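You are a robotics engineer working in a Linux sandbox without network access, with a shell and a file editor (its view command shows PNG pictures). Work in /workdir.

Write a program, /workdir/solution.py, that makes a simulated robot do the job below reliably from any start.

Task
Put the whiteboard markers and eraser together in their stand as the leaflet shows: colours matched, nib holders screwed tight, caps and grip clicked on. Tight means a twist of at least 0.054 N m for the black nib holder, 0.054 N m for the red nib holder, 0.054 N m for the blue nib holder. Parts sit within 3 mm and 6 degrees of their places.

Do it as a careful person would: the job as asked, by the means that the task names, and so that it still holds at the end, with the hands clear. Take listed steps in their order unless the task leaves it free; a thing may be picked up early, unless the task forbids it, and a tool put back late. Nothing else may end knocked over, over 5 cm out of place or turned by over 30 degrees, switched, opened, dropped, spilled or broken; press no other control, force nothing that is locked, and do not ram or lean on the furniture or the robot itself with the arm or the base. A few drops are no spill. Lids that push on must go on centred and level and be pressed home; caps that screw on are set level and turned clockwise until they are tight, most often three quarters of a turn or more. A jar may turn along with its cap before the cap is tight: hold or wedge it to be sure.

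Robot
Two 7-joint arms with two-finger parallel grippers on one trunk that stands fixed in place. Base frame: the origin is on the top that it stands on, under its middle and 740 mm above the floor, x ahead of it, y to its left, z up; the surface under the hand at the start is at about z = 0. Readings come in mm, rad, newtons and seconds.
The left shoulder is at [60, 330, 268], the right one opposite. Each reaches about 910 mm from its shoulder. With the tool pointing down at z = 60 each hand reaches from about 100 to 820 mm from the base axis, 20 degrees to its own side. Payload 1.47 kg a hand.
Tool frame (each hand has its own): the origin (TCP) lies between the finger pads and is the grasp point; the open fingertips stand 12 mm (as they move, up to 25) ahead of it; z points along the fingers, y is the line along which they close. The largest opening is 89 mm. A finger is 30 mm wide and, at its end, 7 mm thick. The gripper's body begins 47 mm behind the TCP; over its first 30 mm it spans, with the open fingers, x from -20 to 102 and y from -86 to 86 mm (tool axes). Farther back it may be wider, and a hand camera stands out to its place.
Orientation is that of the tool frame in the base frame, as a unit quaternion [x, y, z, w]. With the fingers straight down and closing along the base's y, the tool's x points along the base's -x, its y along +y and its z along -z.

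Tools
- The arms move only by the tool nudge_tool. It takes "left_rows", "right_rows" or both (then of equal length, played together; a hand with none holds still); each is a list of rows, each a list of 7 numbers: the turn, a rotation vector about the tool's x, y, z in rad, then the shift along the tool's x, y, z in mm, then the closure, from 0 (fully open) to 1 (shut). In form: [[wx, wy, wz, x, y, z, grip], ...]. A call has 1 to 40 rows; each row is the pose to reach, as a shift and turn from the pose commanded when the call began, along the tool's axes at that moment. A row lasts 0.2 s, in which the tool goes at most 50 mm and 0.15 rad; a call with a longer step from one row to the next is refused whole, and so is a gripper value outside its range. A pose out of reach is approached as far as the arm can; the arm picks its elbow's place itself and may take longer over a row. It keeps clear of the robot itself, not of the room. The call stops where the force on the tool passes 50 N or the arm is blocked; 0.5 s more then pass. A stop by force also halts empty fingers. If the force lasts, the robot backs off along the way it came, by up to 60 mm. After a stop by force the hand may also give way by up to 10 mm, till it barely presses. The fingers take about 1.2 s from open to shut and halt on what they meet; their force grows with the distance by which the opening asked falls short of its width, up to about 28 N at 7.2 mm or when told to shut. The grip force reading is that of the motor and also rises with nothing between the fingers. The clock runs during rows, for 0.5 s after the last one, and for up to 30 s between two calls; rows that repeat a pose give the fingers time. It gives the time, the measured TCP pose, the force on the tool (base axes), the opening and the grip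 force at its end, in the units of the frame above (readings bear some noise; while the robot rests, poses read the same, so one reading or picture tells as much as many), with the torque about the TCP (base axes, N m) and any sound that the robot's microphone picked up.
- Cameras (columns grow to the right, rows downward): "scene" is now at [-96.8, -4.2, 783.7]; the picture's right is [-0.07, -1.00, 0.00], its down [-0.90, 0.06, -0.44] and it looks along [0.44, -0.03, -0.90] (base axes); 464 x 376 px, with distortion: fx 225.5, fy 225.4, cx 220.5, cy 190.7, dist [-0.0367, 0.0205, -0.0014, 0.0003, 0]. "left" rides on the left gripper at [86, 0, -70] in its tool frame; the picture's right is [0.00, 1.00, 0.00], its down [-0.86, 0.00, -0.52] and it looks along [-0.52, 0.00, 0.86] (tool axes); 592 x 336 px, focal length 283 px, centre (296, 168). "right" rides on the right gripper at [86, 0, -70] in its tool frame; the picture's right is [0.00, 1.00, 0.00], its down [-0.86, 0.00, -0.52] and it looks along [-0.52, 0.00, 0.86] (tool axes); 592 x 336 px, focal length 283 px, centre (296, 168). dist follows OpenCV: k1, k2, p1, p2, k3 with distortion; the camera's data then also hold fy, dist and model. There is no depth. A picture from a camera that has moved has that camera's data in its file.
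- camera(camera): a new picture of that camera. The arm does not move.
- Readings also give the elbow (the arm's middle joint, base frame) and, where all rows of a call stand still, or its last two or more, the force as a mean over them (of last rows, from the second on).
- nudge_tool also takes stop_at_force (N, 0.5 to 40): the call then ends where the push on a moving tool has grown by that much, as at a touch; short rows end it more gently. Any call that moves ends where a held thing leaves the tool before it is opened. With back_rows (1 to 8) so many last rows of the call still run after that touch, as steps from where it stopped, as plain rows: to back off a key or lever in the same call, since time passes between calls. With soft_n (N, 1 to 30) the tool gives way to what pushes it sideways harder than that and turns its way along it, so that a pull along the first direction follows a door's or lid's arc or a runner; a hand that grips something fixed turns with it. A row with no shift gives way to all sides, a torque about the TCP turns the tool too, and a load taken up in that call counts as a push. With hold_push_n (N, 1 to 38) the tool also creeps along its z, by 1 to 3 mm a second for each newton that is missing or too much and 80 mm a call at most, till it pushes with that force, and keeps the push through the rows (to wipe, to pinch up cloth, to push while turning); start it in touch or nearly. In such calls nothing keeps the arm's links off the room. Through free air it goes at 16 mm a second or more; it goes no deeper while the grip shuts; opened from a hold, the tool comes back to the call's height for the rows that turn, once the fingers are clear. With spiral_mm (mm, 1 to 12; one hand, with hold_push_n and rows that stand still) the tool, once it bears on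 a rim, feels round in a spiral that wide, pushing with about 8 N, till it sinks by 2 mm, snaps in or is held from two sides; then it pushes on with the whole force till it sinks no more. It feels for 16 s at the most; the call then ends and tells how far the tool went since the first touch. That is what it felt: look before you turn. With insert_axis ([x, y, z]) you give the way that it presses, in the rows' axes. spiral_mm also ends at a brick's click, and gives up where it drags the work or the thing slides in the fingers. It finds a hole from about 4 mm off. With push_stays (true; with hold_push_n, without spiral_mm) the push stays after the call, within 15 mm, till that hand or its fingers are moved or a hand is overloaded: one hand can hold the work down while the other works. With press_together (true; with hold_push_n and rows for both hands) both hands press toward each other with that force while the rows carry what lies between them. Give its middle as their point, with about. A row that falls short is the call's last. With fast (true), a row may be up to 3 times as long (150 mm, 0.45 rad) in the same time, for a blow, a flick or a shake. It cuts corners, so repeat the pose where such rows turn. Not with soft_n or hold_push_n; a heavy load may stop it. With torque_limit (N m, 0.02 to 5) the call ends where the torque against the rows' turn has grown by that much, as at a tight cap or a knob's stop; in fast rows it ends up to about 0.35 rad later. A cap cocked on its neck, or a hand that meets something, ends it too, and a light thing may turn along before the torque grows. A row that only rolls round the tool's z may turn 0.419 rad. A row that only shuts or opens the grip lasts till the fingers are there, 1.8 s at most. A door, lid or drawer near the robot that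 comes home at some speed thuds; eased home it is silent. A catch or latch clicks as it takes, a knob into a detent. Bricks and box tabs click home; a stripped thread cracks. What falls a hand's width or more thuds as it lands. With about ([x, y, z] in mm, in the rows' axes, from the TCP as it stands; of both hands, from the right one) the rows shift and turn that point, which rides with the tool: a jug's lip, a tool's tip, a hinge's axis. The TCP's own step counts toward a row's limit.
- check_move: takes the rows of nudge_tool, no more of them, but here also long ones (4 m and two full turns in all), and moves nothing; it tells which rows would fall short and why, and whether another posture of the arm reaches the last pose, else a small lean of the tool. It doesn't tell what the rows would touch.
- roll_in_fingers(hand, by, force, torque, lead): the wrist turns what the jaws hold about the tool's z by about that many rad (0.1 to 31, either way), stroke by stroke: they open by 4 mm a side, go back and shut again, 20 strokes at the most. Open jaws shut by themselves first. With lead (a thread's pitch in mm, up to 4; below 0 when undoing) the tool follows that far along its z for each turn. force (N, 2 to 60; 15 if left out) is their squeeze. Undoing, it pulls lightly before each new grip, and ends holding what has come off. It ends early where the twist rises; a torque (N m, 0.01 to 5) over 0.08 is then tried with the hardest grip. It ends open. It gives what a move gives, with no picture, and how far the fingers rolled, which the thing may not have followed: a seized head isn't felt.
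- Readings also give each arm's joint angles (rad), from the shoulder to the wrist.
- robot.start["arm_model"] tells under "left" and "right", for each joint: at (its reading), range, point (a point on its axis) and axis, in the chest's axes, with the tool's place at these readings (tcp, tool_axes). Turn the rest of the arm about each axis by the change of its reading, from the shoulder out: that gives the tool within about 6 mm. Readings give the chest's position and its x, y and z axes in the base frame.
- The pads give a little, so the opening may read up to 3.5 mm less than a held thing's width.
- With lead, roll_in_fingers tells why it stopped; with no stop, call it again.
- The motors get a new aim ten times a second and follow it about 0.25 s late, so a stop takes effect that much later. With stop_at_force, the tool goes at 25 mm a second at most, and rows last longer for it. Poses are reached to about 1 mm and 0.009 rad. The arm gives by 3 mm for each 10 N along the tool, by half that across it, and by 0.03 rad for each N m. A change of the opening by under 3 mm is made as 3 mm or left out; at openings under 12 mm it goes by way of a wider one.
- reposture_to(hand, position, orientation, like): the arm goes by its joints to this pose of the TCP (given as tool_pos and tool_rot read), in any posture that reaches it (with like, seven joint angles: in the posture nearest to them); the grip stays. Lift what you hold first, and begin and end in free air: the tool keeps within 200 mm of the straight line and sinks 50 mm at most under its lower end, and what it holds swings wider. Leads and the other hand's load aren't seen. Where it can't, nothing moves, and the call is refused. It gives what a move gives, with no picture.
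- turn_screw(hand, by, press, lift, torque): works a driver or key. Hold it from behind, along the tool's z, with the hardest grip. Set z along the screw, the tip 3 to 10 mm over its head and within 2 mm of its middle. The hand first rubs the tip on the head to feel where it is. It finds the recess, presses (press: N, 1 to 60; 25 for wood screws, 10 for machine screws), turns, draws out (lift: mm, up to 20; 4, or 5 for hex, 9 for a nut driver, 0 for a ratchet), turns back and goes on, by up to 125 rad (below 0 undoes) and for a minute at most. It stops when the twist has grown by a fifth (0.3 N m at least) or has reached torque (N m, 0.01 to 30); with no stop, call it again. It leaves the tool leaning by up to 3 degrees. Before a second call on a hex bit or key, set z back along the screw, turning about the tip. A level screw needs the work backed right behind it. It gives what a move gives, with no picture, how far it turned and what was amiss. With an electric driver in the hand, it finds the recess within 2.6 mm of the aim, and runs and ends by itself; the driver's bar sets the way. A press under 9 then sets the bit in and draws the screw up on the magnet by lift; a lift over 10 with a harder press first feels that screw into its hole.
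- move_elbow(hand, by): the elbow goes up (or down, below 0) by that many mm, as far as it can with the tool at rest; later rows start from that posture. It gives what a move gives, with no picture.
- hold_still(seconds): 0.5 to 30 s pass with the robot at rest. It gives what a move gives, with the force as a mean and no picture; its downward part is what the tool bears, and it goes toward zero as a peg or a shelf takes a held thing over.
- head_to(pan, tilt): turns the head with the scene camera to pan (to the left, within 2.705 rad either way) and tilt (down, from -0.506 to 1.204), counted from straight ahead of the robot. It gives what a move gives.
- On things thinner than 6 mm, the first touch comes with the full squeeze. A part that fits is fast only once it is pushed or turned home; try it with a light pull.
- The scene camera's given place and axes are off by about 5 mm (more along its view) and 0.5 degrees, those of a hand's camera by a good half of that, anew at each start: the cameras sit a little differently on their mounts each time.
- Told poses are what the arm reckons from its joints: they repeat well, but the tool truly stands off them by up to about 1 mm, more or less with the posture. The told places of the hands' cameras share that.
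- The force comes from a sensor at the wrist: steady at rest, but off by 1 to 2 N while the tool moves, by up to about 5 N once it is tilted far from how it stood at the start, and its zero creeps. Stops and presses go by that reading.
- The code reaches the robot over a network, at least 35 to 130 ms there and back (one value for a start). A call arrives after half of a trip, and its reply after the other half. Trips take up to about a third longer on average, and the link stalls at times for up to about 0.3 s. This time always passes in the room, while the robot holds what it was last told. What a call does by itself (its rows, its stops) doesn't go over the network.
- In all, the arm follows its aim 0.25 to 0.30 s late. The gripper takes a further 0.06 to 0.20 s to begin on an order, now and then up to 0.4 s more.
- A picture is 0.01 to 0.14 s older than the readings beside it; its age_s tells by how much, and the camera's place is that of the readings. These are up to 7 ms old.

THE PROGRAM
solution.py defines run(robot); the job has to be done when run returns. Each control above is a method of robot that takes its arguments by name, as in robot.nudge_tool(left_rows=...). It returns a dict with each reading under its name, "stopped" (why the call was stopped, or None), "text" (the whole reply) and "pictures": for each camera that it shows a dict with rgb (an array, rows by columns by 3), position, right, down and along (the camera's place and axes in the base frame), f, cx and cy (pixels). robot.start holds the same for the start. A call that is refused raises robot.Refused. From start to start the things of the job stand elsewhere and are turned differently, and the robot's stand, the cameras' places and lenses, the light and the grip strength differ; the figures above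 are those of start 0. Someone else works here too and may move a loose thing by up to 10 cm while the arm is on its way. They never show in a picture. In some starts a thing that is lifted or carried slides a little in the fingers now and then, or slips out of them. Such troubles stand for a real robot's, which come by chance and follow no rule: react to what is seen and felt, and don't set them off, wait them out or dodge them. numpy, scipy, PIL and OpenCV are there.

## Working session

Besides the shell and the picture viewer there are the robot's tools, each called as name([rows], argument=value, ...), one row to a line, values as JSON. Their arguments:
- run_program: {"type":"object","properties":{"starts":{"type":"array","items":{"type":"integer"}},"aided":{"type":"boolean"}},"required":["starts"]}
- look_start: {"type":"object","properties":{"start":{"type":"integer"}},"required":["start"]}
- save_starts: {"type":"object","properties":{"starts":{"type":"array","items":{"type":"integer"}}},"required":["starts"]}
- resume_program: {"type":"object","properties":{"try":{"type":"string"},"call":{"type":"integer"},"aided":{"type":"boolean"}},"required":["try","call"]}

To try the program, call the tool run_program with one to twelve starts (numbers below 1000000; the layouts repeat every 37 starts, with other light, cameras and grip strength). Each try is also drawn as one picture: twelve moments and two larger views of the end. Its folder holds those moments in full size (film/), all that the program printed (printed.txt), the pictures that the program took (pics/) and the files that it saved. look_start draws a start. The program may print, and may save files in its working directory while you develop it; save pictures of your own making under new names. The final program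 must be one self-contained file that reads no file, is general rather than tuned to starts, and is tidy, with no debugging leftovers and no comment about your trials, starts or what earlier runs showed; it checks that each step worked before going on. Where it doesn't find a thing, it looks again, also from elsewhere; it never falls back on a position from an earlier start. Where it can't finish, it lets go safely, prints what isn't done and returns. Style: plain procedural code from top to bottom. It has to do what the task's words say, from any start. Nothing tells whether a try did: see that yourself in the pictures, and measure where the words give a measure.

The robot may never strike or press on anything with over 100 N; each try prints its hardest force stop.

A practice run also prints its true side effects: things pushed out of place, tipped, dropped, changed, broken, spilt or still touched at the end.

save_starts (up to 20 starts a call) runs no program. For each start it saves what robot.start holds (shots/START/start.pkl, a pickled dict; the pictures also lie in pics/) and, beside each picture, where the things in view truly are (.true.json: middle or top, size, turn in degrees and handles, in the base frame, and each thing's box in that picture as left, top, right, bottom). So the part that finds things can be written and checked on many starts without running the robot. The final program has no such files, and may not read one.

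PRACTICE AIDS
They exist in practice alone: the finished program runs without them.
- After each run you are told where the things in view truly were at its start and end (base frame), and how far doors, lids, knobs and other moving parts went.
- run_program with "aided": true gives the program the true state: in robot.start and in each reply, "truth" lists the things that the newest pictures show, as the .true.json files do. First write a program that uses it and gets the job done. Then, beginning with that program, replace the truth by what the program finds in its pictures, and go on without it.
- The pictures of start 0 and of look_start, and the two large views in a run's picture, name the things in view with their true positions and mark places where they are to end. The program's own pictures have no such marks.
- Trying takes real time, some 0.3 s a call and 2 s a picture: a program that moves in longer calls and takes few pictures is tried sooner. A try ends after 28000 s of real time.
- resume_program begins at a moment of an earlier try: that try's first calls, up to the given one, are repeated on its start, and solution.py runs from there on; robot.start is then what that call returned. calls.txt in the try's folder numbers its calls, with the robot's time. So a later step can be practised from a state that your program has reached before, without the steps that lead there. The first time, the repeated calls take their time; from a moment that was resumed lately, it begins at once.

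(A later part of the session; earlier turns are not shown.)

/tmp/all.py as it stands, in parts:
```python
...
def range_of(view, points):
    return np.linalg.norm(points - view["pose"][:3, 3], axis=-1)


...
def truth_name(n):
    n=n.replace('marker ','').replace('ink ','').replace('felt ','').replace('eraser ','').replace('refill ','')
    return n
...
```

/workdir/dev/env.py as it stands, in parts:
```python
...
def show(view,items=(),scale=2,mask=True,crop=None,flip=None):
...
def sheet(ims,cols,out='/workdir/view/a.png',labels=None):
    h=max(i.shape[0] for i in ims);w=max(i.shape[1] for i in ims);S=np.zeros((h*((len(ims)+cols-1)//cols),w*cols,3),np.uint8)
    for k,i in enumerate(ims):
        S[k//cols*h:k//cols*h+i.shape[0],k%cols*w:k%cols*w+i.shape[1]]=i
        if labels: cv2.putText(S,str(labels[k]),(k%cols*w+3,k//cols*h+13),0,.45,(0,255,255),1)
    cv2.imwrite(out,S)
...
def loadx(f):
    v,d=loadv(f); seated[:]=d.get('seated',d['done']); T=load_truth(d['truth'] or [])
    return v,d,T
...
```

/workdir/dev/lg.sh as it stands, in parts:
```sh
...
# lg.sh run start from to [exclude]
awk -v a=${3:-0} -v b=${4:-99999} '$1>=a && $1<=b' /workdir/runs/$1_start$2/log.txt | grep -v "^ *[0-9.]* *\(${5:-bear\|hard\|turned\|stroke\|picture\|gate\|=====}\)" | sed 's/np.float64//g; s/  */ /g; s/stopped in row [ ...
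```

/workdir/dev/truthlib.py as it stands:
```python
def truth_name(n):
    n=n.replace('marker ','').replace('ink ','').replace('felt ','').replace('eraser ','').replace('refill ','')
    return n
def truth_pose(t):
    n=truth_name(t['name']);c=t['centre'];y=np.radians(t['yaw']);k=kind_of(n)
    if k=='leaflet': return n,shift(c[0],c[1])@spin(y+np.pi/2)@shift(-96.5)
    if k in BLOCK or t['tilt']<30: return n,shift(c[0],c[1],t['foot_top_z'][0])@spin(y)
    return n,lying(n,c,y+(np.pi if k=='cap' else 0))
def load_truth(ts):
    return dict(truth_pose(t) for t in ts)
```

run_program(starts=[304,101,336,346,349,350,363,367,333,335], aided=true)

```text
start 304: the program ran to its end; ended at 1216 s after 788 calls; force stops 0; side effects: none; picture: runs/046_start304/film.png
truly, at the start (base frame, mm): marker stand middle [458.0, -174.0, 18.0], turned -172.0 degrees; black marker barrel middle [182.0, 310.0, 48.0], turned -65.0 degrees; black ink cartridge middle [257.0, 284.0, 49.0], turned -65.0 degrees; red marker barrel middle [206.0, 261.0, 48.0], turned -65.0 degrees; red ink cartridge middle [210.0, 384.0, 49.0], turned -65.0 degrees; blue marker barrel middle [159.0, 360.0, 48.0], turned -65.0 degrees; blue ink cartridge middle [233.0, 334.0, 49.0], turned -65.0 degrees; felt pad middle [376.0, 86.0, 9.0], turned 21.0 degrees; black nib holder middle [165.0, -281.0, 9.0], turned 75.0 degrees; black marker cap middle [80.0, -177.0, 11.0], turned 26.0 degrees; red nib holder middle [211.0, 47.0, 9.0], turned -176.0 degrees; red marker cap middle [199.0, -18.0, 11.0], turned 114.0 degrees; blue nib holder middle [2.0, -85.0, 9.0], turned 142.0 degrees; blue marker cap middle [131.0, 168.0, 11.0], turned -109.0 degrees; eraser grip middle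 [304.0, -303.0, 10.0], turned -11.0 degrees; leaflet middle [582.0, 139.0, 133.0], turned -89.0 degrees
truly, at the end (base frame, mm): marker stand middle [454.0, -180.0, 18.0], turned -174.0 degrees; black marker barrel middle [574.0, -175.0, 51.0], turned 82.0 degrees; red marker barrel middle [516.0, -181.0, 51.0], turned 82.0 degrees; blue marker barrel middle [459.0, -187.0, 51.0], turned -116.0 degrees; felt pad middle [366.0, -189.0, 40.0], turned -174.0 degrees; black marker cap middle [574.0, -175.0, 123.0], turned -81.0 degrees; red marker cap middle [516.0, -181.0, 123.0], turned -142.0 degrees; blue nib holder middle [459.0, -187.0, 110.0], turned 64.0 degrees; blue marker cap middle [459.0, -187.0, 123.0], turned 117.0 degrees; eraser grip middle [366.0, -189.0, 55.0], turned 6.0 degrees
The markers and the eraser are together in their stand.

start 101: the program ran to its end; ended at 1121 s after 710 calls; force stops 0; side effects: none; picture: runs/046_start101/film.png
truly, at the start (base frame, mm): marker stand middle [275.0, 50.0, 18.0], turned -90.0 degrees; black marker barrel middle [249.0, 372.0, 48.0], turned -63.0 degrees; black ink cartridge middle [324.0, 348.0, 49.0], turned -63.0 degrees; red marker barrel middle [274.0, 323.0, 48.0], turned -63.0 degrees; blue ink cartridge middle [299.0, 397.0, 49.0], turned -63.0 degrees; felt pad middle [470.0, -99.0, 9.0], turned -165.0 degrees; black nib holder middle [160.0, 83.0, 9.0], turned -36.0 degrees; black marker cap middle [268.0, -142.0, 11.0], turned -105.0 degrees; red nib holder middle [372.0, 7.0, 9.0], turned 164.0 degrees; red marker cap middle [584.0, -88.0, 11.0], turned 41.0 degrees; blue nib holder middle [217.0, -236.0, 9.0], turned 166.0 degrees; blue marker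 cap middle [121.0, -171.0, 11.0], turned -3.0 degrees; eraser grip middle [402.0, -243.0, 10.0], turned -41.0 degrees; leaflet middle [594.0, 188.0, 133.0], turned -90.0 degrees; refill rack middle [274.0, 385.0, 15.0], turned -63.0 degrees
truly, at the end (base frame, mm): marker stand middle [274.0, 42.0, 18.0], turned -90.0 degrees; black marker barrel middle [282.0, 162.0, 51.0], turned 180.0 degrees; red marker barrel middle [282.0, 104.0, 51.0], turned 119.0 degrees; blue marker barrel middle [282.0, 46.0, 51.0], turned 60.0 degrees; felt pad middle [274.0, -46.0, 40.0], turned 90.0 degrees; black marker cap middle [282.0, 162.0, 123.0], turned -168.0 degrees; red marker cap middle [282.0, 104.0, 123.0], turned -178.0 degrees; blue nib holder middle [282.0, 46.0, 110.0], turned -153.0 degrees; blue marker cap middle [282.0, 46.0, 123.0], turned -150.0 degrees; eraser grip middle [274.0, -46.0, 55.0], turned -90.0 degrees
The markers and the eraser are together in their stand.

start 336: the program ran to its end; ended at 1422 s after 949 calls; force stops 0; side effects: none; picture: runs/046_start336/film.png
truly, at the start (base frame, mm): marker stand middle [247.0, 171.0, 18.0], turned -17.0 degrees; black ink cartridge middle [293.0, 360.0, 49.0], turned -76.0 degrees; felt pad middle [321.0, -64.0, 9.0], turned -31.0 degrees; black nib holder middle [397.0, -274.0, 9.0], turned 85.0 degrees; black marker cap middle [152.0, 57.0, 11.0], turned 30.0 degrees; red nib holder middle [37.0, -100.0, 9.0], turned 127.0 degrees; red marker cap middle [383.0, -155.0, 11.0], turned -43.0 degrees; blue nib holder middle [266.0, 49.0, 9.0], turned -51.0 degrees; blue marker cap middle [428.0, -28.0, 11.0], turned 16.0 degrees; eraser grip middle [282.0, -224.0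, 10.0], turned 138.0 degrees; refill rack middle [252.0, 407.0, 15.0], turned -76.0 degrees; leaflet middle [589.0, 151.0, 133.0], turned -90.0 degrees
truly, at the end (base frame, mm): marker stand middle [247.0, 171.0, 18.0], turned -17.0 degrees; black marker barrel middle [134.0, 213.0, 51.0], turned 34.0 degrees; red marker barrel middle [190.0, 196.0, 51.0], turned 84.0 degrees; blue marker barrel middle [245.0, 180.0, 51.0], turned 81.0 degrees; felt pad middle [330.0, 146.0, 40.0], turned 163.0 degrees; black marker cap middle [134.0, 213.0, 123.0], turned -26.0 degrees; red marker cap middle [190.0, 196.0, 123.0], turned -33.0 degrees; blue marker cap middle [245.0, 180.0, 123.0], turned -48.0 degrees; eraser grip middle [330.0, 146.0, 55.0], turned 163.0 degrees
The markers and the eraser are together in their stand.

start 346: the program ran to its end; ended at 1518 s after 919 calls; force stops 0; side effects: none; picture: runs/046_start346/film.png
truly, at the start (base frame, mm): marker stand middle [329.0, -253.0, 18.0], turned 101.0 degrees; black marker barrel middle [154.0, -68.0, 48.0], turned -82.0 degrees; black ink cartridge middle [217.0, -114.0, 49.0], turned -82.0 degrees; red marker barrel middle [161.0, -122.0, 48.0], turned -82.0 degrees; red ink cartridge middle [202.0, -5.0, 49.0], turned -82.0 degrees; blue marker barrel middle [146.0, -13.0, 48.0], turned -82.0 degrees; blue ink cartridge middle [209.0, -60.0, 49.0], turned -82.0 degrees; felt pad middle [431.0, -549.0, 9.0], turned -4.0 degrees; black nib holder middle [209.0, -497.0, 9.0], turned -159.0 degrees; black marker cap middle [463.0, -444.0, 11.0], turned -163.0 degrees; red nib holder middle [32.0, -569.0, 9.0], turned -48.0 degrees; red marker cap middle [142.0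, -214.0, 11.0], turned 55.0 degrees; blue nib holder middle [185.0, -322.0, 9.0], turned 164.0 degrees; blue marker cap middle [55.0, -439.0, 11.0], turned -36.0 degrees; eraser grip middle [306.0, -491.0, 10.0], turned 153.0 degrees; leaflet middle [529.0, -79.0, 133.0], turned -85.0 degrees
truly, at the end (base frame, mm): marker stand middle [329.0, -253.0, 18.0], turned 101.0 degrees; black marker barrel middle [343.0, -373.0, 51.0], turned 55.0 degrees; red marker barrel middle [333.0, -316.0, 51.0], turned 70.0 degrees; blue marker barrel middle [322.0, -258.0, 51.0], turned 66.0 degrees; felt pad middle [313.0, -167.0, 40.0], turned 101.0 degrees; black nib holder middle [343.0, -373.0, 110.0], turned 72.0 degrees; black marker cap middle [343.0, -373.0, 123.0], turned -94.0 degrees; red nib holder middle [333.0, -316.0, 110.0], turned -39.0 degrees; red marker cap middle [333.0, -316.0, 123.0], turned -66.0 degrees; blue nib holder middle [322.0, -258.0, 110.0], turned -48.0 degrees; blue marker cap middle [322.0, -258.0, 123.0], turned 58.0 degrees; eraser grip middle [313.0, -167.0, 55.0], turned -79.0 degrees
The markers and the eraser are together in their stand.

start 349: the program ran to its end; ended at 2853 s after 1855 calls; force stops 0; side effects: none; picture: runs/046_start349/film.png
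truly, at the start (base frame, mm): marker stand middle [192.0, -29.0, 18.0], turned 133.0 degrees; black marker barrel middle [385.0, 165.0, 48.0], turned -82.0 degrees; black ink cartridge middle [449.0, 119.0, 49.0], turned -82.0 degrees; red marker barrel middle [393.0, 111.0, 48.0], turned -82.0 degrees; red ink cartridge middle [433.0, 228.0, 49.0], turned -82.0 degrees; blue marker barrel middle [377.0, 220.0, 48.0], turned -82.0 degrees; blue ink cartridge middle [441.0, 174.0, 49.0], turned -82.0 degrees; felt pad middle [432.0, -143.0, 9.0], turned 69.0 degrees; black marker cap middle [382.0, -271.0, 11.0], turned 101.0 degrees; red nib holder middle [251.0, -411.0, 9.0], turned -70.0 degrees; red marker cap middle [449.0, -259.0, 11.0], turned 179.0 degrees; blue nib holder middle [302.0, -262.0, 9.0], turned 118.0 degrees; blue marker cap middle [293.0, -351.0, 11.0], turned -173.0 degrees; eraser grip middle [372.0, -477.0, 10.0], turned 42.0 degrees; refill rack middle [413.0, 170.0, 15.0], turned -82.0 degrees; leaflet middle [599.0, 55.0, 133.0], turned -88.0 degrees
truly, at the end (base frame, mm): marker stand middle [192.0, -28.0, 18.0], turned 133.0 degrees; black marker barrel middle [268.0, -121.0, 51.0], turned 24.0 degrees; red marker barrel middle [228.0, -78.0, 51.0], turned 68.0 degrees; blue marker barrel middle [188.0, -36.0, 51.0], turned 55.0 degrees; felt pad middle [131.0, 36.0, 40.0], turned 133.0 degrees; black marker cap middle [268.0, -121.0, 123.0], turned 117.0 degrees; red marker cap middle [228.0, -78.0, 123.0], turned 132.0 degrees; blue nib holder middle [188.0, -36.0, 110.0], turned -135.0 degrees; blue marker cap middle [188.0, -36.0, 123.0], turned 179.0 degrees; eraser grip middle [100.0, -50.0, 22.0], turned 134.0 degrees
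Not done: grip

start 350: the program ran to its end; ended at 1171 s after 711 calls; force stops 0; side effects: none; picture: runs/046_start350/film.png
truly, at the start (base frame, mm): marker stand middle [271.0, -41.0, 18.0], turned 80.0 degrees; black marker barrel middle [241.0, 268.0, 48.0], turned -73.0 degrees; black ink cartridge middle [311.0, 232.0, 49.0], turned -73.0 degrees; red marker barrel middle [257.0, 216.0, 48.0], turned -73.0 degrees; red ink cartridge middle [279.0, 337.0, 49.0], turned -73.0 degrees; blue marker barrel middle [225.0, 321.0, 48.0], turned -73.0 degrees; blue ink cartridge middle [295.0, 285.0, 49.0], turned -73.0 degrees; felt pad middle [408.0, 0.0, 9.0], turned -2.0 degrees; black nib holder middle [173.0, -287.0, 9.0], turned -49.0 degrees; black marker cap middle [347.0, -279.0, 11.0], turned 164.0 degrees; red nib holder middle [52.0, -194.0, 9.0], turned -89.0 degrees; red marker cap middle [106.0, -23.0, 11.0], turned -132.0 degrees; blue nib holder middle [167.0, -224.0, 9.0], turned -125.0 degrees; blue marker cap middle [319.0, -339.0, 11.0], turned 88.0 degrees; eraser grip middle [491.0, -218.0, 10.0], turned 46.0 degrees; leaflet middle [630.0, 89.0, 133.0], turned -79.0 degrees
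truly, at the end (base frame, mm): marker stand middle [271.0, -42.0, 18.0], turned 81.0 degrees; black marker barrel middle [244.0, -159.0, 51.0], turned 39.0 degrees; red marker barrel middle [254.0, -102.0, 51.0], turned 113.0 degrees; blue marker barrel middle [263.0, -45.0, 51.0], turned -86.0 degrees; blue ink cartridge middle [263.0, -45.0, 56.0], turned -96.0 degrees; felt pad middle [285.0, 45.0, 40.0], turned -99.0 degrees; black marker cap middle [244.0, -159.0, 123.0], turned 144.0 degrees; red marker cap middle [254.0, -102.0, 123.0], turned 178.0 degrees; blue nib holder middle [331.0, 13.0, 9.0], turned 40.0 degrees; blue marker cap middle [319.0, -339.0, 11.0], turned 88.0 degrees; eraser grip middle [285.0, 45.0, 55.0], turned 81.0 degrees
Not done: blue nib holder, blue cap

start 363: the program ran to its end; ended at 1405 s after 814 calls; force stops 0; side effects: none; picture: runs/046_start363/film.png
truly, at the start (base frame, mm): marker stand middle [83.0, 155.0, 18.0], turned 24.0 degrees; black marker barrel middle [194.0, 411.0, 48.0], turned -87.0 degrees; black ink cartridge middle [253.0, 359.0, 49.0], turned -87.0 degrees; red marker barrel middle [197.0, 356.0, 48.0], turned -87.0 degrees; red ink cartridge middle [246.0, 469.0, 49.0], turned -87.0 degrees; blue marker barrel middle [191.0, 466.0, 48.0], turned -87.0 degrees; blue ink cartridge middle [249.0, 414.0, 49.0], turned -87.0 degrees; felt pad middle [203.0, -339.0, 9.0], turned -66.0 degrees; black nib holder middle [205.0, -78.0, 9.0], turned -110.0 degrees; black marker cap middle [79.0, -43.0, 11.0], turned -148.0 degrees; red nib holder middle [3.0, -224.0, 9.0], turned -174.0 degrees; red marker cap middle [193.0, -232.0, 11.0], turned 155.0 degrees; blue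 nib holder middle [275.0, -120.0, 9.0], turned -131.0 degrees; blue marker cap middle [261.0, -10.0, 11.0], turned -6.0 degrees; eraser grip middle [83.0, -133.0, 10.0], turned 54.0 degrees; leaflet middle [431.0, 179.0, 133.0], turned -89.0 degrees
truly, at the end (base frame, mm): marker stand middle [83.0, 155.0, 18.0], turned 24.0 degrees; black marker barrel middle [-30.0, 114.0, 51.0], turned -91.0 degrees; red marker barrel middle [23.0, 138.0, 51.0], turned 144.0 degrees; blue marker barrel middle [76.0, 161.0, 51.0], turned 27.0 degrees; felt pad middle [163.0, 191.0, 40.0], turned 24.0 degrees; black marker cap middle [-30.0, 114.0, 123.0], turned -171.0 degrees; red marker cap middle [23.0, 138.0, 123.0], turned -23.0 degrees; blue marker cap middle [76.0, 161.0, 123.0], turned -21.0 degrees; eraser grip middle [163.0, 191.0, 55.0], turned 24.0 degrees
The markers and the eraser are together in their stand.

start 367: the program ran to its end; ended at 1448 s after 862 calls; force stops 0; side effects: none; picture: runs/046_start367/film.png
truly, at the start (base frame, mm): marker stand middle [200.0, -194.0, 18.0], turned 106.0 degrees; black marker barrel middle [143.0, 159.0, 48.0], turned -84.0 degrees; black ink cartridge middle [205.0, 110.0, 49.0], turned -84.0 degrees; red marker barrel middle [150.0, 104.0, 48.0], turned -84.0 degrees; red ink cartridge middle [193.0, 219.0, 49.0], turned -84.0 degrees; blue marker barrel middle [137.0, 213.0, 48.0], turned -84.0 degrees; blue ink cartridge middle [199.0, 165.0, 49.0], turned -84.0 degrees; felt pad middle [359.0, -60.0, 9.0], turned 159.0 degrees; black nib holder middle [370.0, -292.0, 9.0], turned 93.0 degrees; black marker cap middle [268.0, -443.0, 11.0], turned -62.0 degrees; red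 nib holder middle [206.0, -404.0, 9.0], turned 10.0 degrees; red marker cap middle [137.0, -407.0, 11.0], turned -158.0 degrees; blue nib holder middle [446.0, -261.0, 9.0], turned 4.0 degrees; blue marker cap middle [330.0, -568.0, 11.0], turned 63.0 degrees; eraser grip middle [410.0, -439.0, 10.0], turned 149.0 degrees; leaflet middle [599.0, -215.0, 133.0], turned -90.0 degrees
truly, at the end (base frame, mm): marker stand middle [200.0, -194.0, 18.0], turned 106.0 degrees; black marker barrel middle [225.0, -312.0, 51.0], turned 161.0 degrees; black ink cartridge middle [151.0, -361.0, 6.0], turned -146.0 degrees; red marker barrel middle [210.0, -256.0, 51.0], turned 90.0 degrees; blue marker barrel middle [193.0, -200.0, 51.0], turned 167.0 degrees; felt pad middle [176.0, -109.0, 40.0], turned -74.0 degrees; black nib holder middle [370.0, -292.0, 9.0], turned 93.0 degrees; red marker cap middle [210.0, -256.0, 123.0], turned 31.0 degrees; blue nib holder middle [193.0, -200.0, 110.0], turned -30.0 degrees; blue marker cap middle [193.0, -200.0, 123.0], turned 112.0 degrees; eraser grip middle [176.0, -109.0, 55.0], turned -74.0 degrees
Not done: black cartridge, black nib holder, black cap

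start 333: the program ran to its end; ended at 994 s after 645 calls; force stops 0; side effects: none; picture: runs/046_start333/film.png
truly, at the start (base frame, mm): marker stand middle [263.0, 111.0, 18.0], turned -89.0 degrees; black marker barrel middle [381.0, 279.0, 48.0], turned -75.0 degrees; black ink cartridge middle [449.0, 240.0, 49.0], turned -75.0 degrees; red marker barrel middle [395.0, 226.0, 48.0], turned -75.0 degrees; red ink cartridge middle [421.0, 346.0, 49.0], turned -75.0 degrees; blue marker barrel middle [367.0, 332.0, 48.0], turned -75.0 degrees; blue ink cartridge middle [435.0, 293.0, 49.0], turned -75.0 degrees; felt pad middle [129.0, -101.0, 9.0], turned 80.0 degrees; black nib holder middle [146.0, -236.0, 9.0], turned 98.0 degrees; black marker cap middle [279.0, -305.0, 11.0], turned 8.0 degrees; red nib holder middle [446.0, -70.0, 9.0], turned -115.0 degrees; red marker cap middle [317.0, -255.0, 11.0], turned -162.0 degrees; blue nib holder middle [360.0, 121.0, 9.0], turned -158.0 degrees; blue marker cap middle [349.0, -135.0, 11.0], turned -74.0 degrees; eraser grip middle [451.0, 40.0, 10.0], turned 69.0 degrees; refill rack middle [408.0, 286.0, 15.0], turned -75.0 degrees
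truly, at the end (base frame, mm): marker stand middle [263.0, 110.0, 18.0], turned -89.0 degrees; black marker barrel middle [268.0, 230.0, 51.0], turned 163.0 degrees; red marker barrel middle [270.0, 172.0, 51.0], turned 153.0 degrees; blue marker barrel middle [271.0, 114.0, 51.0], turned 80.0 degrees; felt pad middle [265.0, 23.0, 40.0], turned 91.0 degrees; black marker cap middle [268.0, 230.0, 123.0], turned 32.0 degrees; red nib holder middle [270.0, 172.0, 110.0], turned 167.0 degrees; red marker cap middle [270.0, 172.0, 123.0], turned -31.0 degrees; blue nib holder middle [271.0, 114.0, 110.0], turned -139.0 degrees; blue marker cap middle [271.0, 114.0, 123.0], turned -44.0 degrees; eraser grip middle [265.0, 23.0, 55.0], turned 91.0 degrees
The markers and the eraser are together in their stand.

start 335: the program ran to its end; ended at 1481 s after 913 calls; force stops 0; side effects: none; picture: runs/046_start335/film.png
truly, at the start (base frame, mm): marker stand middle [262.0, 80.0, 18.0], turned -87.0 degrees; black marker barrel middle [245.0, 366.0, 48.0], turned -106.0 degrees; black ink cartridge middle [283.0, 297.0, 49.0], turned -106.0 degrees; red marker barrel middle [229.0, 313.0, 48.0], turned -106.0 degrees; red ink cartridge middle [314.0, 402.0, 49.0], turned -106.0 degrees; blue marker barrel middle [261.0, 418.0, 48.0], turned -106.0 degrees; blue ink cartridge middle [299.0, 350.0, 49.0], turned -106.0 degrees; felt pad middle [411.0, 86.0, 9.0], turned -159.0 degrees; black nib holder middle [204.0, -290.0, 9.0], turned -76.0 degrees; black marker cap middle [195.0, -205.0, 11.0], turned -133.0 degrees; red nib holder middle [261.0, -195.0, 9.0], turned 86.0 degrees; red marker cap middle [273.0, -307.0, 11.0], turned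 -6.0 degrees; blue nib holder middle [343.0, -353.0, 9.0], turned -92.0 degrees; blue marker cap middle [91.0, 9.0, 11.0], turned 20.0 degrees; eraser grip middle [413.0, -55.0, 10.0], turned 1.0 degrees; refill rack middle [272.0, 358.0, 15.0], turned -106.0 degrees
truly, at the end (base frame, mm): marker stand middle [264.0, 74.0, 18.0], turned -88.0 degrees; black marker barrel middle [268.0, 194.0, 51.0], turned 63.0 degrees; red marker barrel middle [270.0, 136.0, 51.0], turned 92.0 degrees; blue marker barrel middle [272.0, 78.0, 51.0], turned 29.0 degrees; felt pad middle [284.0, -17.0, 45.0], turned -101.0 degrees; black nib holder middle [268.0, 194.0, 110.0], turned 29.0 degrees; black marker cap middle [268.0, 194.0, 123.0], turned -22.0 degrees; red nib holder middle [270.0, 136.0, 110.0], turned 157.0 degrees; red marker cap middle [270.0, 136.0, 123.0], turned 23.0 degrees; blue nib holder middle [272.0, 78.0, 110.0], turned 134.0 degrees; blue marker cap middle [272.0, 78.0, 123.0], turned 12.0 degrees; eraser grip middle [413.0, -55.0, 10.0], turned 1.0 degrees
Not done: pad, grip
```

```bash
cd /workdir; cat dev/lg.sh; grep -n "=====" runs/046_start335/log.txt | tail -4; awk '/===== pad/{f=1} f' runs/046_start335/log.txt | grep -v "follow\| bear \|noted [brb]" | sed 's/np.float64//g; s/  */ /g' | cut -c1-130 | head -90
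```

```text
#!/bin/bash
# lg.sh run start from to [exclude]
awk -v a=${3:-0} -v b=${4:-99999} '$1>=a && $1<=b' /workdir/runs/$1_start$2/log.txt | grep -v "^ *[0-9.]* *\(${5:-bear\|hard\|turned\|stroke\|picture\|gate\|=====}\)" | sed 's/np.float64//g; s/  */ /g; s/stopped in row [0-9]* //; s/; the commanded pose is now the measured one//; s/nudge_tool//' | cut -c1-${W:-130} | awk '{k=$2 $3 $4; if(k==p && $2=="find"){n++; next} if(n) print "   (+" n ")"; n=0; p=k; print}'
463: 993.4 ===== pad
541:1217.2 ===== pad
618:1465.5 ===== grip
619:1465.5 ===== grip
 993.4 ===== pad
 993.4 plan pad left (0.0, (0.36), (0.47))
1009.6 picture 46 left
1009.6 noted pad ['[ 1.1 1.7 -2. ]'] r 188 
1017.2 gripped pad left 44.0 [ 0.13 0.62 -0.07] [-0.1 0.5 0.5]
1023.7 * reposture_to stopped (left hand): the held thing left the tool; the commanded pose is now the measured one []
1023.7 hold pad [ 1.77 -16.44 52.28] -0 w 11.2 reposture_to
1023.7 LOST pad [267.3 -15.7 120.4]
1023.7 off the way left stopped (left hand): the held thing left the tool; the commanded pose is now the measured one [ 0.09 -0.1 
1023.7 find 1 pad spot [200. -75. 10.] doubt 1716
1027.4 picture 47 left
1027.4 find 1 pad spot [375. 100. 10.] doubt 1581
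1031.0 picture 48 left
1031.0 find 1 pad spot [ 475. -125. 10.] doubt 1477
1045.3 picture 49 right
1045.3 find 1 pad spot [150. 175. 10.] doubt 1329
1050.9 picture 50 right
1050.9 find 1 pad spot [ 125. -375. 10.] doubt 1241
1056.0 picture 51 right
1056.0 find 1 pad spot [575. 300. 10.] doubt 1101
1063.4 picture 52 left
1063.4 find 1 pad spot [100. 450. 10.] doubt 920
1069.2 picture 53 left
1069.2 find 1 pad spot [ 650. -350. 10.] doubt 741
1078.1 picture 54 right
1078.1 find 1 pad spot [ -25. -200. 10.] doubt 558
1095.5 picture 55 left
1095.5 find 1 pad spot [600. 525. 10.] doubt 526
1103.8 picture 56 left
1103.8 find 1 pad spot [600. 50. 10.] doubt 415
1103.8 find 1 pad spot [ 450. -550. 10.] doubt 400
1108.8 picture 57 right
1108.8 find 1 pad spot [125. 300. 10.] doubt 342
1114.6 picture 58 right
1114.6 find 1 pad spot [600. -50. 10.] doubt 319
1114.6 find 1 pad spot [750. 75. 10.] doubt 307
1114.6 find 1 pad spot [300. 675. 10.] doubt 297
1121.6 picture 59 left
1121.6 find 1 pad spot [575. 125. 10.] doubt 245
1121.6 find 1 pad spot [ 0. -375. 10.] doubt 239
1130.2 picture 60 right
1130.2 find 1 pad spot [ 600. -175. 10.] doubt 213
1137.1 picture 61 right
1137.1 find 1 pad spot [ 0. 350. 10.] doubt 204
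1141.5 picture 62 left
1141.5 find 1 pad spot [775. 675. 10.] doubt 187
1148.2 picture 63 left
1148.2 find 1 pad spot [275. 250. 10.] doubt 161
1153.9 picture 64 left
1153.9 find 1 pad spot [ 50. -25. 10.] doubt 153
1163.6 picture 65 left
1163.6 find 1 pad spot [775. 150. 10.] doubt 144
1173.7 picture 66 left
1173.7 find 1 pad spot [225. 400. 10.] doubt 127
1179.4 picture 67 left
1179.4 find 1 pad spot [ 50. 275. 10.] doubt 120
1194.7 picture 68 right
1194.7 find 1 pad spot [575. 200. 10.] doubt 114
1209.1 picture 69 left
1209.1 find 1 pad spot [ 100. -275. 10.] doubt 109
1217.2 picture 70 left
1217.2 ===== pad
1217.2 find 1 pad spot [200. -75. 10.] doubt 1716
1220.4 picture 71 left
1220.4 find 1 pad spot [375. 75. 10.] doubt 1583
1222.2 picture 72 left
1222.2 noted grip ['[-0.5 2. -0. ]'] r 227 
1222.2 find 1 pad spot [ 400. -300. 10.] doubt 1470
1234.6 picture 73 right
1234.6 find 1 pad spot [ 50. 150. 10.] doubt 1272
1242.3 picture 74 right
1242.3 find 1 pad spot [ 75. -225. 10.] doubt 1201
1246.1 picture 75 right
1246.1 find 1 pad spot [525. 375. 10.] doubt 1137
1260.6 picture 76 left
1260.6 find 1 pad spot [125. 450. 10.] doubt 895
1263.3 picture 77 left
1263.3 find 1 pad spot [ 100. -475. 10.] doubt 718
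1271.6 picture 78 right
1271.6 find 1 pad spot [ 725. -225. 10.] doubt 601
1276.6 picture 79 right
1276.6 find 1 pad spot [725. 75. 10.] doubt 519
1276.6 find 1 pad spot [600. 50. 10.] doubt 510
1276.6 find 1 pad spot [400. 600. 10.] doubt 499
1283.1 picture 80 left
1283.1 find 1 pad spot [ 525. -525. 10.] doubt 390
1287.3 picture 81 right
1287.3 find 1 pad spot [750. 150. 10.] doubt 308
1297.6 picture 82 left
1297.6 find 1 pad spot [125. 300. 10.] doubt 251
```

```bash
cd /workdir; cat > dev/t_c.py <<'EOF'
# t_c.py run ids name [px] [cols]: crops round the true place of a thing
exec(open('/workdir/dev/env.py').read())
note=lambda *a:None
run=sys.argv[1]; ids=eval(sys.argv[2]); name=sys.argv[3]; half=int(sys.argv[4]) if len(sys.argv)>4 else 130; cols=int(sys.argv[5]) if len(sys.argv)>5 else 4
span=float(sys.argv[6]) if len(sys.argv)>6 else 90
ims=[];lab=[]
for i in ids:
    v,d,T=loadx(f'/workdir/runs/{run}/v{i:03d}.pkl')
    t=[t for t in d['truth'] or [] if truth_name(t['name'])==name]
    if not t: continue
    m=np.array(t[0]['centre'],float); r=range_of(v,m)
    print(i,m,'yaw',t[0]['yaw'],'tilt',t[0]['tilt'],t[0]['foot_top_z'],'r %.0f'%r)
    ims.append(show(v,[],min(r/283*half/span,4),False,(m,half))); lab.append(i)
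sheet(ims,cols,labels=lab)
EOF
python dev/t_c.py 046_start335 "[47,48,50,65,71,72,74,75]" pad
```

```text
47 [284. -17.  45.] yaw -101.0 tilt 0 [36.0, 54.0] r 321
48 [284. -17.  45.] yaw -101.0 tilt 0 [36.0, 54.0] r 227
50 [284. -17.  45.] yaw -101.0 tilt 0 [36.0, 54.0] r 330
65 [284. -17.  45.] yaw -101.0 tilt 0 [36.0, 54.0] r 385
71 [284. -17.  45.] yaw -101.0 tilt 0 [36.0, 54.0] r 319
72 [284. -17.  45.] yaw -101.0 tilt 0 [36.0, 54.0] r 210
74 [284. -17.  45.] yaw -101.0 tilt 0 [36.0, 54.0] r 505
75 [284. -17.  45.] yaw -101.0 tilt 0 [36.0, 54.0] r 291
```

View /workdir/view/a.png

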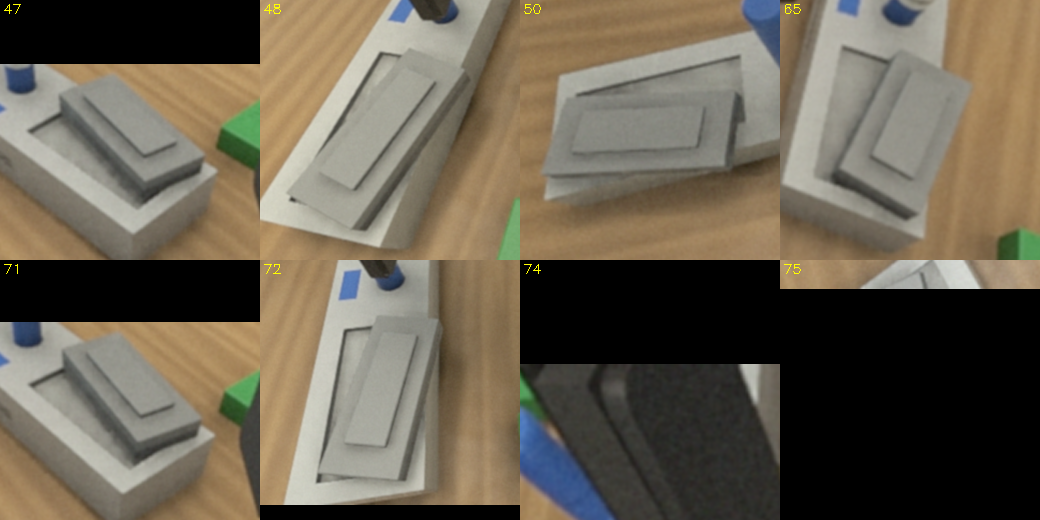

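```bash
cd /workdir; F='follow\|picture\|bear\|hard\|turned\|stroke\|tap'; grep "=====" runs/046_start349/log.txt | tr -s ' =\n' ' '; echo; T=$(grep "===== grip" runs/046_start349/log.txt | head -1 | awk '{print $1}'); W=140 dev/lg.sh 046 349 $T 9999 "$F" | head -60
```

```text
 110.3 black barrel 151.7 red barrel 185.4 blue barrel 214.6 black cartridge 245.6 red cartridge 283.7 blue cartridge 316.1 black nib holder 472.1 red nib holder 634.9 blue nib holder 789.7 black cap 858.2 red cap 926.5 blue cap 1083.5 pad 1262.9 grip 2638.4 grip 
1262.9 shown pad 1.00
1262.9 ===== grip
1262.9 plan grip right (0.45, (0.45), (0.43))
1267.6 noted grip ['[ 0.3 -1.7 0. ]'] r 170 
1271.3 touched grip [ 1.58 0.69 12.73] [0.9 1.2 1.4]
1272.1 SHORT grip [ 0.18 0.69 13.33]
1273.7 plan grip right (0.45, (0.58), (0.45))
1280.2 gone grip [ 372.31 -478.67 0. ]
1280.2 noted grip ['[ 0.1 -0.7 0. ]'] r 182 
1280.2 moved grip [ 372.31 -478.67 0. ] [ 415.07 -506.67 0. ]
1280.2 plan grip right (0.45, (0.28), (0.57))
1282.7 noted grip ['[-0. -0.9 0. ]'] r 170 
1288.5 gripped grip right 44.0 [-0.22 0.08 0.13] [ 1.2 0.5 -0.5]
1293.9 * reposture_to stopped (right hand): the held thing left the tool ['heard: thud']
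1293.9 hold grip [ 29.68 19.09 281.17] 179 w 7.6 reposture_to
1293.9 LOST grip [ 536.4 -375.8 311. ]
1293.9 off the way right stopped (right hand): the held thing left the tool [-0.34 -0.04 0.4 1.91 0.05 1.26 0.62] [-0.57 0. 0.46 1.8 0.02 1.
1300.1 find 1 grip spot [ 550. -400. 10.] doubt 1726
1308.1 noted grip ['[ 2.1 -0.6 0. ]'] r 272 
1308.1 plan grip right (0.45, (0.22), (0.44))
1312.1 noted grip ['[ 1.3 -0.7 0. ]'] r 169 
1318.5 gripped grip right 44.0 [ 0.03 -0.59 0.33] [ 1.3 0.9 -0.6]
1320.5 hold grip [0.12 0.61 0.56] 180 w 44.0 
1322.6 hold grip [ 0.24 -0.09 0.26] 170 w 44.0 reposture_to
1323.8 hold grip [0.96 0.74 2.33] 176 w 44.0 reposture_to
1326.7 hold grip [0.68 0.47 2.33] 176 w 44.0 
1327.5 hold grip [ 1.02 -0.17 2.33] 176 w 44.0 
1328.5 hold grip [0.68 0.06 3.23] 176 w 44.0 
1330.7 hold grip [0.55 0.65 2.49] 176 w 44.0 
1330.7 felt True 4.4 [1.4 0.4 0. ]
1331.5 hold grip [0.63 0.81 2.16] 176 w 44.0 
1332.2 hold grip [ 0.98 -0.18 3.21] 176 w 44.0 
1333.0 hold grip [ 1. -0.23 2.91] 176 w 44.0 
1335.2 hold grip [0.56 0.03 2.73] 176 w 44.0 
1335.2 down grip True [ 0.2 -0.18 2.7 ] [0. 0.1 1.3] 44.0
1336.1 hold grip [0.93 0.28 2.16] 176 w 44.0 
1337.7 hold grip [0.66 0.36 2.14] 176 w 44.0 
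1339.3 hold grip [ 0.82 -0.12 2.38] 176 w 44.0 
1340.9 hold grip [1.16 0.42 2.15] 176 w 44.0 
1342.5 hold grip [1.08 0.07 1.95] 176 w 44.0 
1344.1 hold grip [0.31 0.49 2.24] 176 w 44.0 
1345.7 hold grip [ 0.92 -0.16 3.04] 176 w 44.0 
1347.3 hold grip [1.07 0.07 3.05] 176 w 44.0 
1348.8 hold grip [1.21 0.06 2.95] 176 w 44.0 
1350.5 hold grip [0.51 0.27 2.84] 176 w 44.0 
1352.0 hold grip [ 0.36 -0.34 2.74] 177 w 44.0 
1353.6 hold grip [0.46 1.04 2.68] 178 w 44.0 
1355.2 hold grip [ 0.54 -0.11 2.61] 177 w 44.0 
1356.8 hold grip [0.6 0.49 2.53] 177 w 44.0 
1358.4 hold grip [0.35 0.05 2.39] 177 w 44.0 
1360.0 hold grip [0.5 0.33 2.49] 177 w 44.0 
1361.6 hold grip [1.42 0.1 2.3 ] 177 w 44.0 
1363.2 hold grip [0.69 0.11 2.21] 177 w 44.0 
1364.8 hold grip [0.79 0.59 2.4 ] 177 w 44.0 
1366.4 hold grip [0.22 0.33 2.09] 177 w 44.0 
1367.2 hold grip [0.55 0.58 1.43] 177 w 44.0 
1368.2 hold grip [ 1.21 -0.08 2.25] 178 w 44.0 
1368.2 down grip True [-0.4 2.42 1.3 ] [-0.2 0.1 1.3] 44.0
1374.1 shown grip 1.00
1380.2 press grip [0.38 0.19 3.8 ] [-0.3 -0.2 0.8]
```

```bash
cd /workdir; F='follow\|picture\|bear\|hard\|turned\|tap'; grep "=====" runs/046_start350/log.txt | tr -s ' =\n' ' '; echo; T=$(grep "===== blue nib" runs/046_start350/log.txt | head -1 | awk '{print $1}'); W=140 dev/lg.sh 046 350 $T 9999 "$F" | head -50
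```

```text
 62.2 black barrel 120.9 red barrel 162.4 blue barrel 198.1 black cartridge 244.3 red cartridge 280.4 blue cartridge 315.3 black nib holder 480.6 red nib holder 746.0 blue nib holder 882.8 blue nib holder 911.6 black cap 981.0 red cap 1039.3 blue cap 1039.3 blue cap 1039.3 pad 1088.8 grip 
 746.0 ===== blue nib holder
 746.0 plan blue nib holder None (0.0, (0.66), (0.59))
 754.3 noted blue nib holder ['[-1.6 -2.8 0.1]'] r 187 
 754.3 shade blue cap 0.48 -0.72
 754.3 noted blue cap ['[-0.1 -1.1 -0.5]'] r 284 oriented
 761.0 gripped blue nib holder left 20.8 [ 0.44 0.41 -0.3 ] [0.1 0.7 0.4]
 762.8 hold blue nib holder [ 5.81 -0.49 -1.35] -5 w 20.8 
 768.2 hold blue nib holder [ 4.68 -0.85 -1. ] -5 w 20.8 reposture_to
 770.6 hold blue nib holder [ 4.55 -0.47 -0.87] -5 w 20.8 reposture_to
 771.8 hold blue nib holder [ 4.16 0.13 -0.6 ] -5 w 20.8 reposture_to
 771.8 bare 0.010 16418.0
 774.7 hold blue nib holder [ 3.78 -0.26 -1.39] -5 w 20.8 
 777.1 hold blue nib holder [ 3.98 -0.24 -1.26] -5 w 20.8 
 780.0 laid blue nib holder [ 375.8 -150.83 14.79]
 780.0 plan blue nib holder left (0.0, (0.49), (0.64))
 785.8 noted blue nib holder ['[-0.9 -1.6 0.1]'] r 157 
 792.2 gripped blue nib holder left 20.8 [ 0.64 -0.72 -0.21] [ 0.6 -0.5 0.3]
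 802.3 noted red cap ['[ 0.6 1.2 -0.5]'] r 307 
 804.3 noted red cap ['[ 1. 1.1 -0.5]'] r 309 
 808.5 felt True -1.9 [ 1. -0.3 3.4]
 813.4 down nib holder True [-0.27 0.13 1.6 ] [-0.1 -0.4 1.4] 20.8
 846.8 noted pad ['[ 1.9 0.1 -2. ]'] r 324 
 846.8 shown blue nib holder 0.00
 846.8 noted pad ['[ 1.9 0.1 -2. ]'] r 324 
 846.8 shown blue nib holder 0.00
 850.6 shown blue nib holder 0.00
 850.6 NOT IN PLACE blue nib holder
 850.6 find 1 blue nib holder spot [200. -50. 10.] doubt 1697
 853.0 shade red cap 0.72 -0.59
 853.0 noted red cap ['[ 0.3 -1.1 -0.5]'] r 263 oriented
 853.0 find 1 blue nib holder spot [ 325. -175. 10.] doubt 1592
 855.1 noted grip ['[-0.4 -3. 0. ]'] r 261 
 855.1 noted blue nib holder ['[-0.6 -1.8 0.1]'] r 256 
 855.1 noted black cap ['[-1.4 -2.4 -0.5]'] r 313 oriented
 855.1 plan blue nib holder None (0.0, (0.49), (0.64))
 855.1 find 1 blue nib holder spot [400. -50. 10.] doubt 1696
 859.3 noted pad ['[-0.2 -1.3 -2. ]'] r 241 
 859.3 noted blue nib holder ['[-0. -1.5 0.1]'] r 264 
 859.3 plan blue nib holder None (0.0, (0.49), (0.64))
 859.3 find 1 blue nib holder spot [350. -25. 10.] doubt 1698
 863.0 noted pad ['[-0.6 -1.4 -2. ]'] r 243 
 863.0 noted blue nib holder ['[-0.3 -1.4 0.1]'] r 256 
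 863.0 plan blue nib holder None (0.0, (0.49), (0.64))
 863.0 find 1 blue nib holder spot [350. -25. 10.] doubt 1698
 867.2 noted pad ['[-0.7 -1.5 -2. ]'] r 239 
 867.2 noted blue nib holder ['[-0.1 -1.6 0.1]'] r 261 
 867.2 plan blue nib holder None (0.0, (0.49), (0.64))
 867.2 find 1 blue nib holder spot [350. -25. 10.] doubt 1698
 872.0 noted pad ['[-1.1 -1.2 -2. ]'] r 237 
 872.0 noted blue nib holder ['[-1. -1.4 0.1]'] r 263 
```

```bash
cd /workdir; F='follow\|picture\|bear\|hard\|turned\|tap'; grep "=====" runs/046_start367/log.txt | tr -s ' =\n' ' '; echo; T=$(grep "===== black cart" runs/046_start367/log.txt | head -1 | awk '{print $1}'); W=140 dev/lg.sh 046 367 $T 9999 "$F" | head -60
```

```text
 44.6 black barrel 91.5 red barrel 130.5 blue barrel 195.1 black cartridge 536.2 red cartridge 576.1 blue cartridge 621.9 black cartridge 714.3 black nib holder 714.3 red nib holder 884.6 blue nib holder 1078.1 black nib holder 1078.1 black cap 1078.1 red cap 1221.9 blue cap 1305.3 black cap 1305.3 pad 1345.1 grip 
 195.1 noted black cap ['[ 0.1 -1.2 -0.5]'] r 358 
 195.1 shown blue barrel 1.00
 195.1 ===== black cartridge
 195.1 plan black cartridge right (0.75, (0.12), (0.48))
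 210.2 gripped black cartridge right 12.0 [ 0.56 -0.66 0.02] [ 0. 0.1 -0.2]
 221.5 noted red nib holder ['[ 0.2 -1.7 0.1]'] r 292 
 221.5 shade red cap 0.66 -0.68
 221.5 noted red cap ['[ 0.8 -1.4 -0.5]'] r 327 oriented
 225.0 down cartridge True [ 0.52 0.32 65.74] [0.1 0. 0.9] 12.0
 265.4 noted red nib holder ['[ 0.3 -1.7 0.1]'] r 290 
 265.4 shade red cap 0.65 -0.68
 265.4 noted red cap ['[ 0.7 -1.4 -0.5]'] r 326 oriented
 267.2 noted red nib holder ['[ 0.5 -1.4 0.1]'] r 292 
 267.2 shade red cap 0.68 -0.68
 267.2 noted red cap ['[ 0.9 -1.1 -0.5]'] r 327 oriented
 271.4 down cartridge True [ 0.3 0.27 65.74] [-0.1 0.3 0.9] 12.0
 274.1 hold black cartridge [-2.67 0.15 0.37] 4 w 12.0 
 279.0 hold black cartridge [-2.43 -0.33 0.51] 4 w 12.0 
 280.6 hold black cartridge [-2.39 0.11 0.27] 4 w 12.0 
 282.3 hold black cartridge [-2.77 0.14 0.39] 4 w 12.0 
 283.9 hold black cartridge [-2.12 0.35 0.2 ] 4 w 12.0 
 285.5 hold black cartridge [-3.08 0.5 0.27] 4 w 12.0 
 287.2 hold black cartridge [-2.72 0.05 0.47] 4 w 12.0 
 288.8 hold black cartridge [-3.01 0.4 0.46] 4 w 12.0 
 290.4 hold black cartridge [-2.36 0.01 0.26] 4 w 12.0 
 292.1 hold black cartridge [-2.98 0.12 0.03] 4 w 12.0 
 293.3 hold black cartridge [-2.17 0.24 0.62] 4 w 12.0 
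 293.3 down cartridge True [-2.1 -1.83 59.84] [-0.2 0.4 1. ] 12.0
 294.4 hold black cartridge [-2.65 0.24 0.47] 4 w 12.0 
 296.0 hold black cartridge [-3.04 -0.02 0.47] 4 w 12.0 
 297.6 hold black cartridge [-3.24 -0.15 0.43] 4 w 12.0 
 299.3 hold black cartridge [-2.82 0.41 0.73] 5 w 12.0 
 300.9 hold black cartridge [-3.56 0.12 0.21] 5 w 12.0 
 305.9 hold black cartridge [-3.5 -0.31 0.83] 5 w 12.0 
 305.9 down cartridge True [-4.7 -2.13 7.64] [-0.8 0.4 0.7] 12.0
 309.8 noted red nib holder ['[ 0.2 -1.9 0.1]'] r 321 
 309.8 shown black cartridge 0.10
 313.9 noted red nib holder ['[ 0.3 -1.5 0.1]'] r 296 
 313.9 noted black cap ['[-0.5 -2. -0.5]'] r 276 
 316.1 noted red nib holder ['[ 0. -1.4 0.1]'] r 301 
 316.1 noted black cap ['[-0.6 -1.9 -0.5]'] r 285 
 316.1 shown black cartridge 0.03
 316.1 NOT IN PLACE black cartridge
 316.1 find 1 black cartridge spot [ 275. -350. 10.] doubt 1652
 318.6 shade blue cap 0.45 -0.77
 318.6 noted blue cap ['[ 0.4 -1.3 -0.5]'] r 328 oriented
 318.6 noted black cap ['[-0.5 -2. -0.5]'] r 291 
 318.6 find 1 black cartridge spot [ 100. -275. 10.] doubt 1507
 343.4 shown black cartridge 0.00
 343.4 shown black cartridge 0.00
 343.4 find 1 black cartridge spot [ 75. -500. 10.] doubt 1437
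   (+1)
 365.6 *  None ['heard: thud']
 366.4 noted pad ['[-1.1 -1.3 -2. ]'] r 364 
 366.4 find 1 black cartridge spot [ 550. -500. 10.] doubt 1120
   (+1)
 372.4 shown black cartridge 0.00
 372.4 noted grip ['[-2. 0.1 -0. ]'] r 317 
 372.4 find 1 black cartridge spot [75. 75. 10.] doubt 857
   (+5)
```

```bash
cd /workdir; W=150 dev/lg.sh 046 367 195 272 'bear\|noted\|shade' | head -60; grep calibrate runs/046_start367/log.txt; cat dev/t_truth.py
```

```text
 195.1 picture 15 right
 195.1 follow stand [ 0.12 -0.16] -0.0 sup 0.99 agr 0.99 sight 0.76 r 183 steep 0.86
 195.1 shown blue barrel 1.00
 195.1 ===== black cartridge
 195.1 plan black cartridge right (0.75, (0.12), (0.48))
 204.1 picture 16 right
 204.1 follow stand [-0.24 1.02] -0.1 sup 1.00 agr 1.00 sight 0.10 r 369 steep 0.48
 204.1 follow rack [ 0.46 -0.28] 0.5 sup 0.89 agr 0.82 sight 0.90 r 234 steep 0.77
 210.2 gripped black cartridge right 12.0 [ 0.56 -0.66 0.02] [ 0. 0.1 -0.2]
 221.5 picture 17 right
 221.5 follow stand [-0.07 0.16] 0.0 sup 0.99 agr 0.99 sight 0.60 r 267 steep 0.79
 225.0 down cartridge True [ 0.52 0.32 65.74] [0.1 0. 0.9] 12.0
 226.0 tap -0.3 [ 231.8 -311.5] [-0.2 -0.4 6.7]
 227.7 tap -0.4 [ 231.7 -310.9] [-1. -0.1 7. ]
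 229.3 tap -0.4 [ 232.4 -313.2] [-0.9 -0.2 7. ]
 230.9 tap -0.5 [ 232.8 -310.4] [-0.4 -0.1 7.1]
 232.6 tap -0.2 [ 230.5 -312.1] [-0.6 -0.3 6.9]
 234.2 tap -0.3 [ 234.2 -312.9] [-0.1 -0.6 6.6]
 235.8 tap -0.4 [ 231.5 -309.3] [-0.3 -0.2 6.6]
 237.5 tap -0.2 [ 230.8 -313.8] [ 0. -0.8 6.8]
 239.1 tap -0.4 [ 234.6 -310.9] [-0.1 -0.7 6.7]
 240.8 tap -0.1 [ 229. -310.5] [-0.4 -0.6 6.8]
 242.4 tap -0.2 [ 233.4 -314.7] [-0.1 -0.4 7.1]
 244.0 tap -0.2 [ 232.9 -308.3] [-0.9 -0.6 7.1]
 245.7 tap -0.2 [ 229.1 -313.8] [-0.4 -0.4 6.7]
 247.3 tap -0.5 [ 235.4 -312.1] [ 0. -0.7 6.6]
 249.0 tap -0.4 [ 229.6 -309. ] [-0.6 -0.3 6.3]
 250.6 tap -0.3 [ 232. -315.3] [-0.8 -0.4 7.4]
 252.2 tap -0.6 [ 234.6 -309.5] [-0.4 0. 5.9]
 253.9 tap 0.1 [ 228.3 -312. ] [-0.5 -0.4 7. ]
 255.5 tap -0.3 [ 235.2 -315. ] [-0.5 -0.3 6.8]
 257.1 tap -0.2 [ 232.1 -307.7] [-0.5 -0.2 7.7]
 258.8 tap -0.3 [ 229.8 -315. ] [-0.6 -0.4 7. ]
 260.4 tap -0.5 [ 236.6 -310.9] [-0.2 -0.6 6.6]
 262.1 tap -0.2 [ 228.4 -309.2] [-0.6 -0.4 7.1]
 265.4 picture 18 right
 265.4 follow stand [0.03 0.03] 0.0 sup 1.00 agr 0.99 sight 0.66 r 269 steep 0.79
 267.2 picture 19 right
 267.2 follow stand [ 0.08 -0.15] 0.0 sup 1.00 agr 0.99 sight 0.66 r 268 steep 0.79
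 271.4 down cartridge True [ 0.3 0.27 65.74] [-0.1 0.3 0.9] 12.0
   0.0 calibrate left 0.88 [ 1.99 -1.47 -4.35]
   0.0 calibrate right 0.93 [ 0.51  1.86 -2.66]
# t_truth.py run name from to : true place of a thing in the kept pictures
import sys,glob,pickle
last=None
for f in sorted(glob.glob(f'/workdir/runs/{sys.argv[1]}/v*.pkl')):
    d=pickle.load(open(f,'rb'))
    for t in d['truth'] or []:
        if sys.argv[2] in t['name']:
            s=(t['name'],t['centre'],t['yaw'],t['tilt'])
            if s!=last: print(f[-7:-4],d['now']['time'],*s)
            last=s
```

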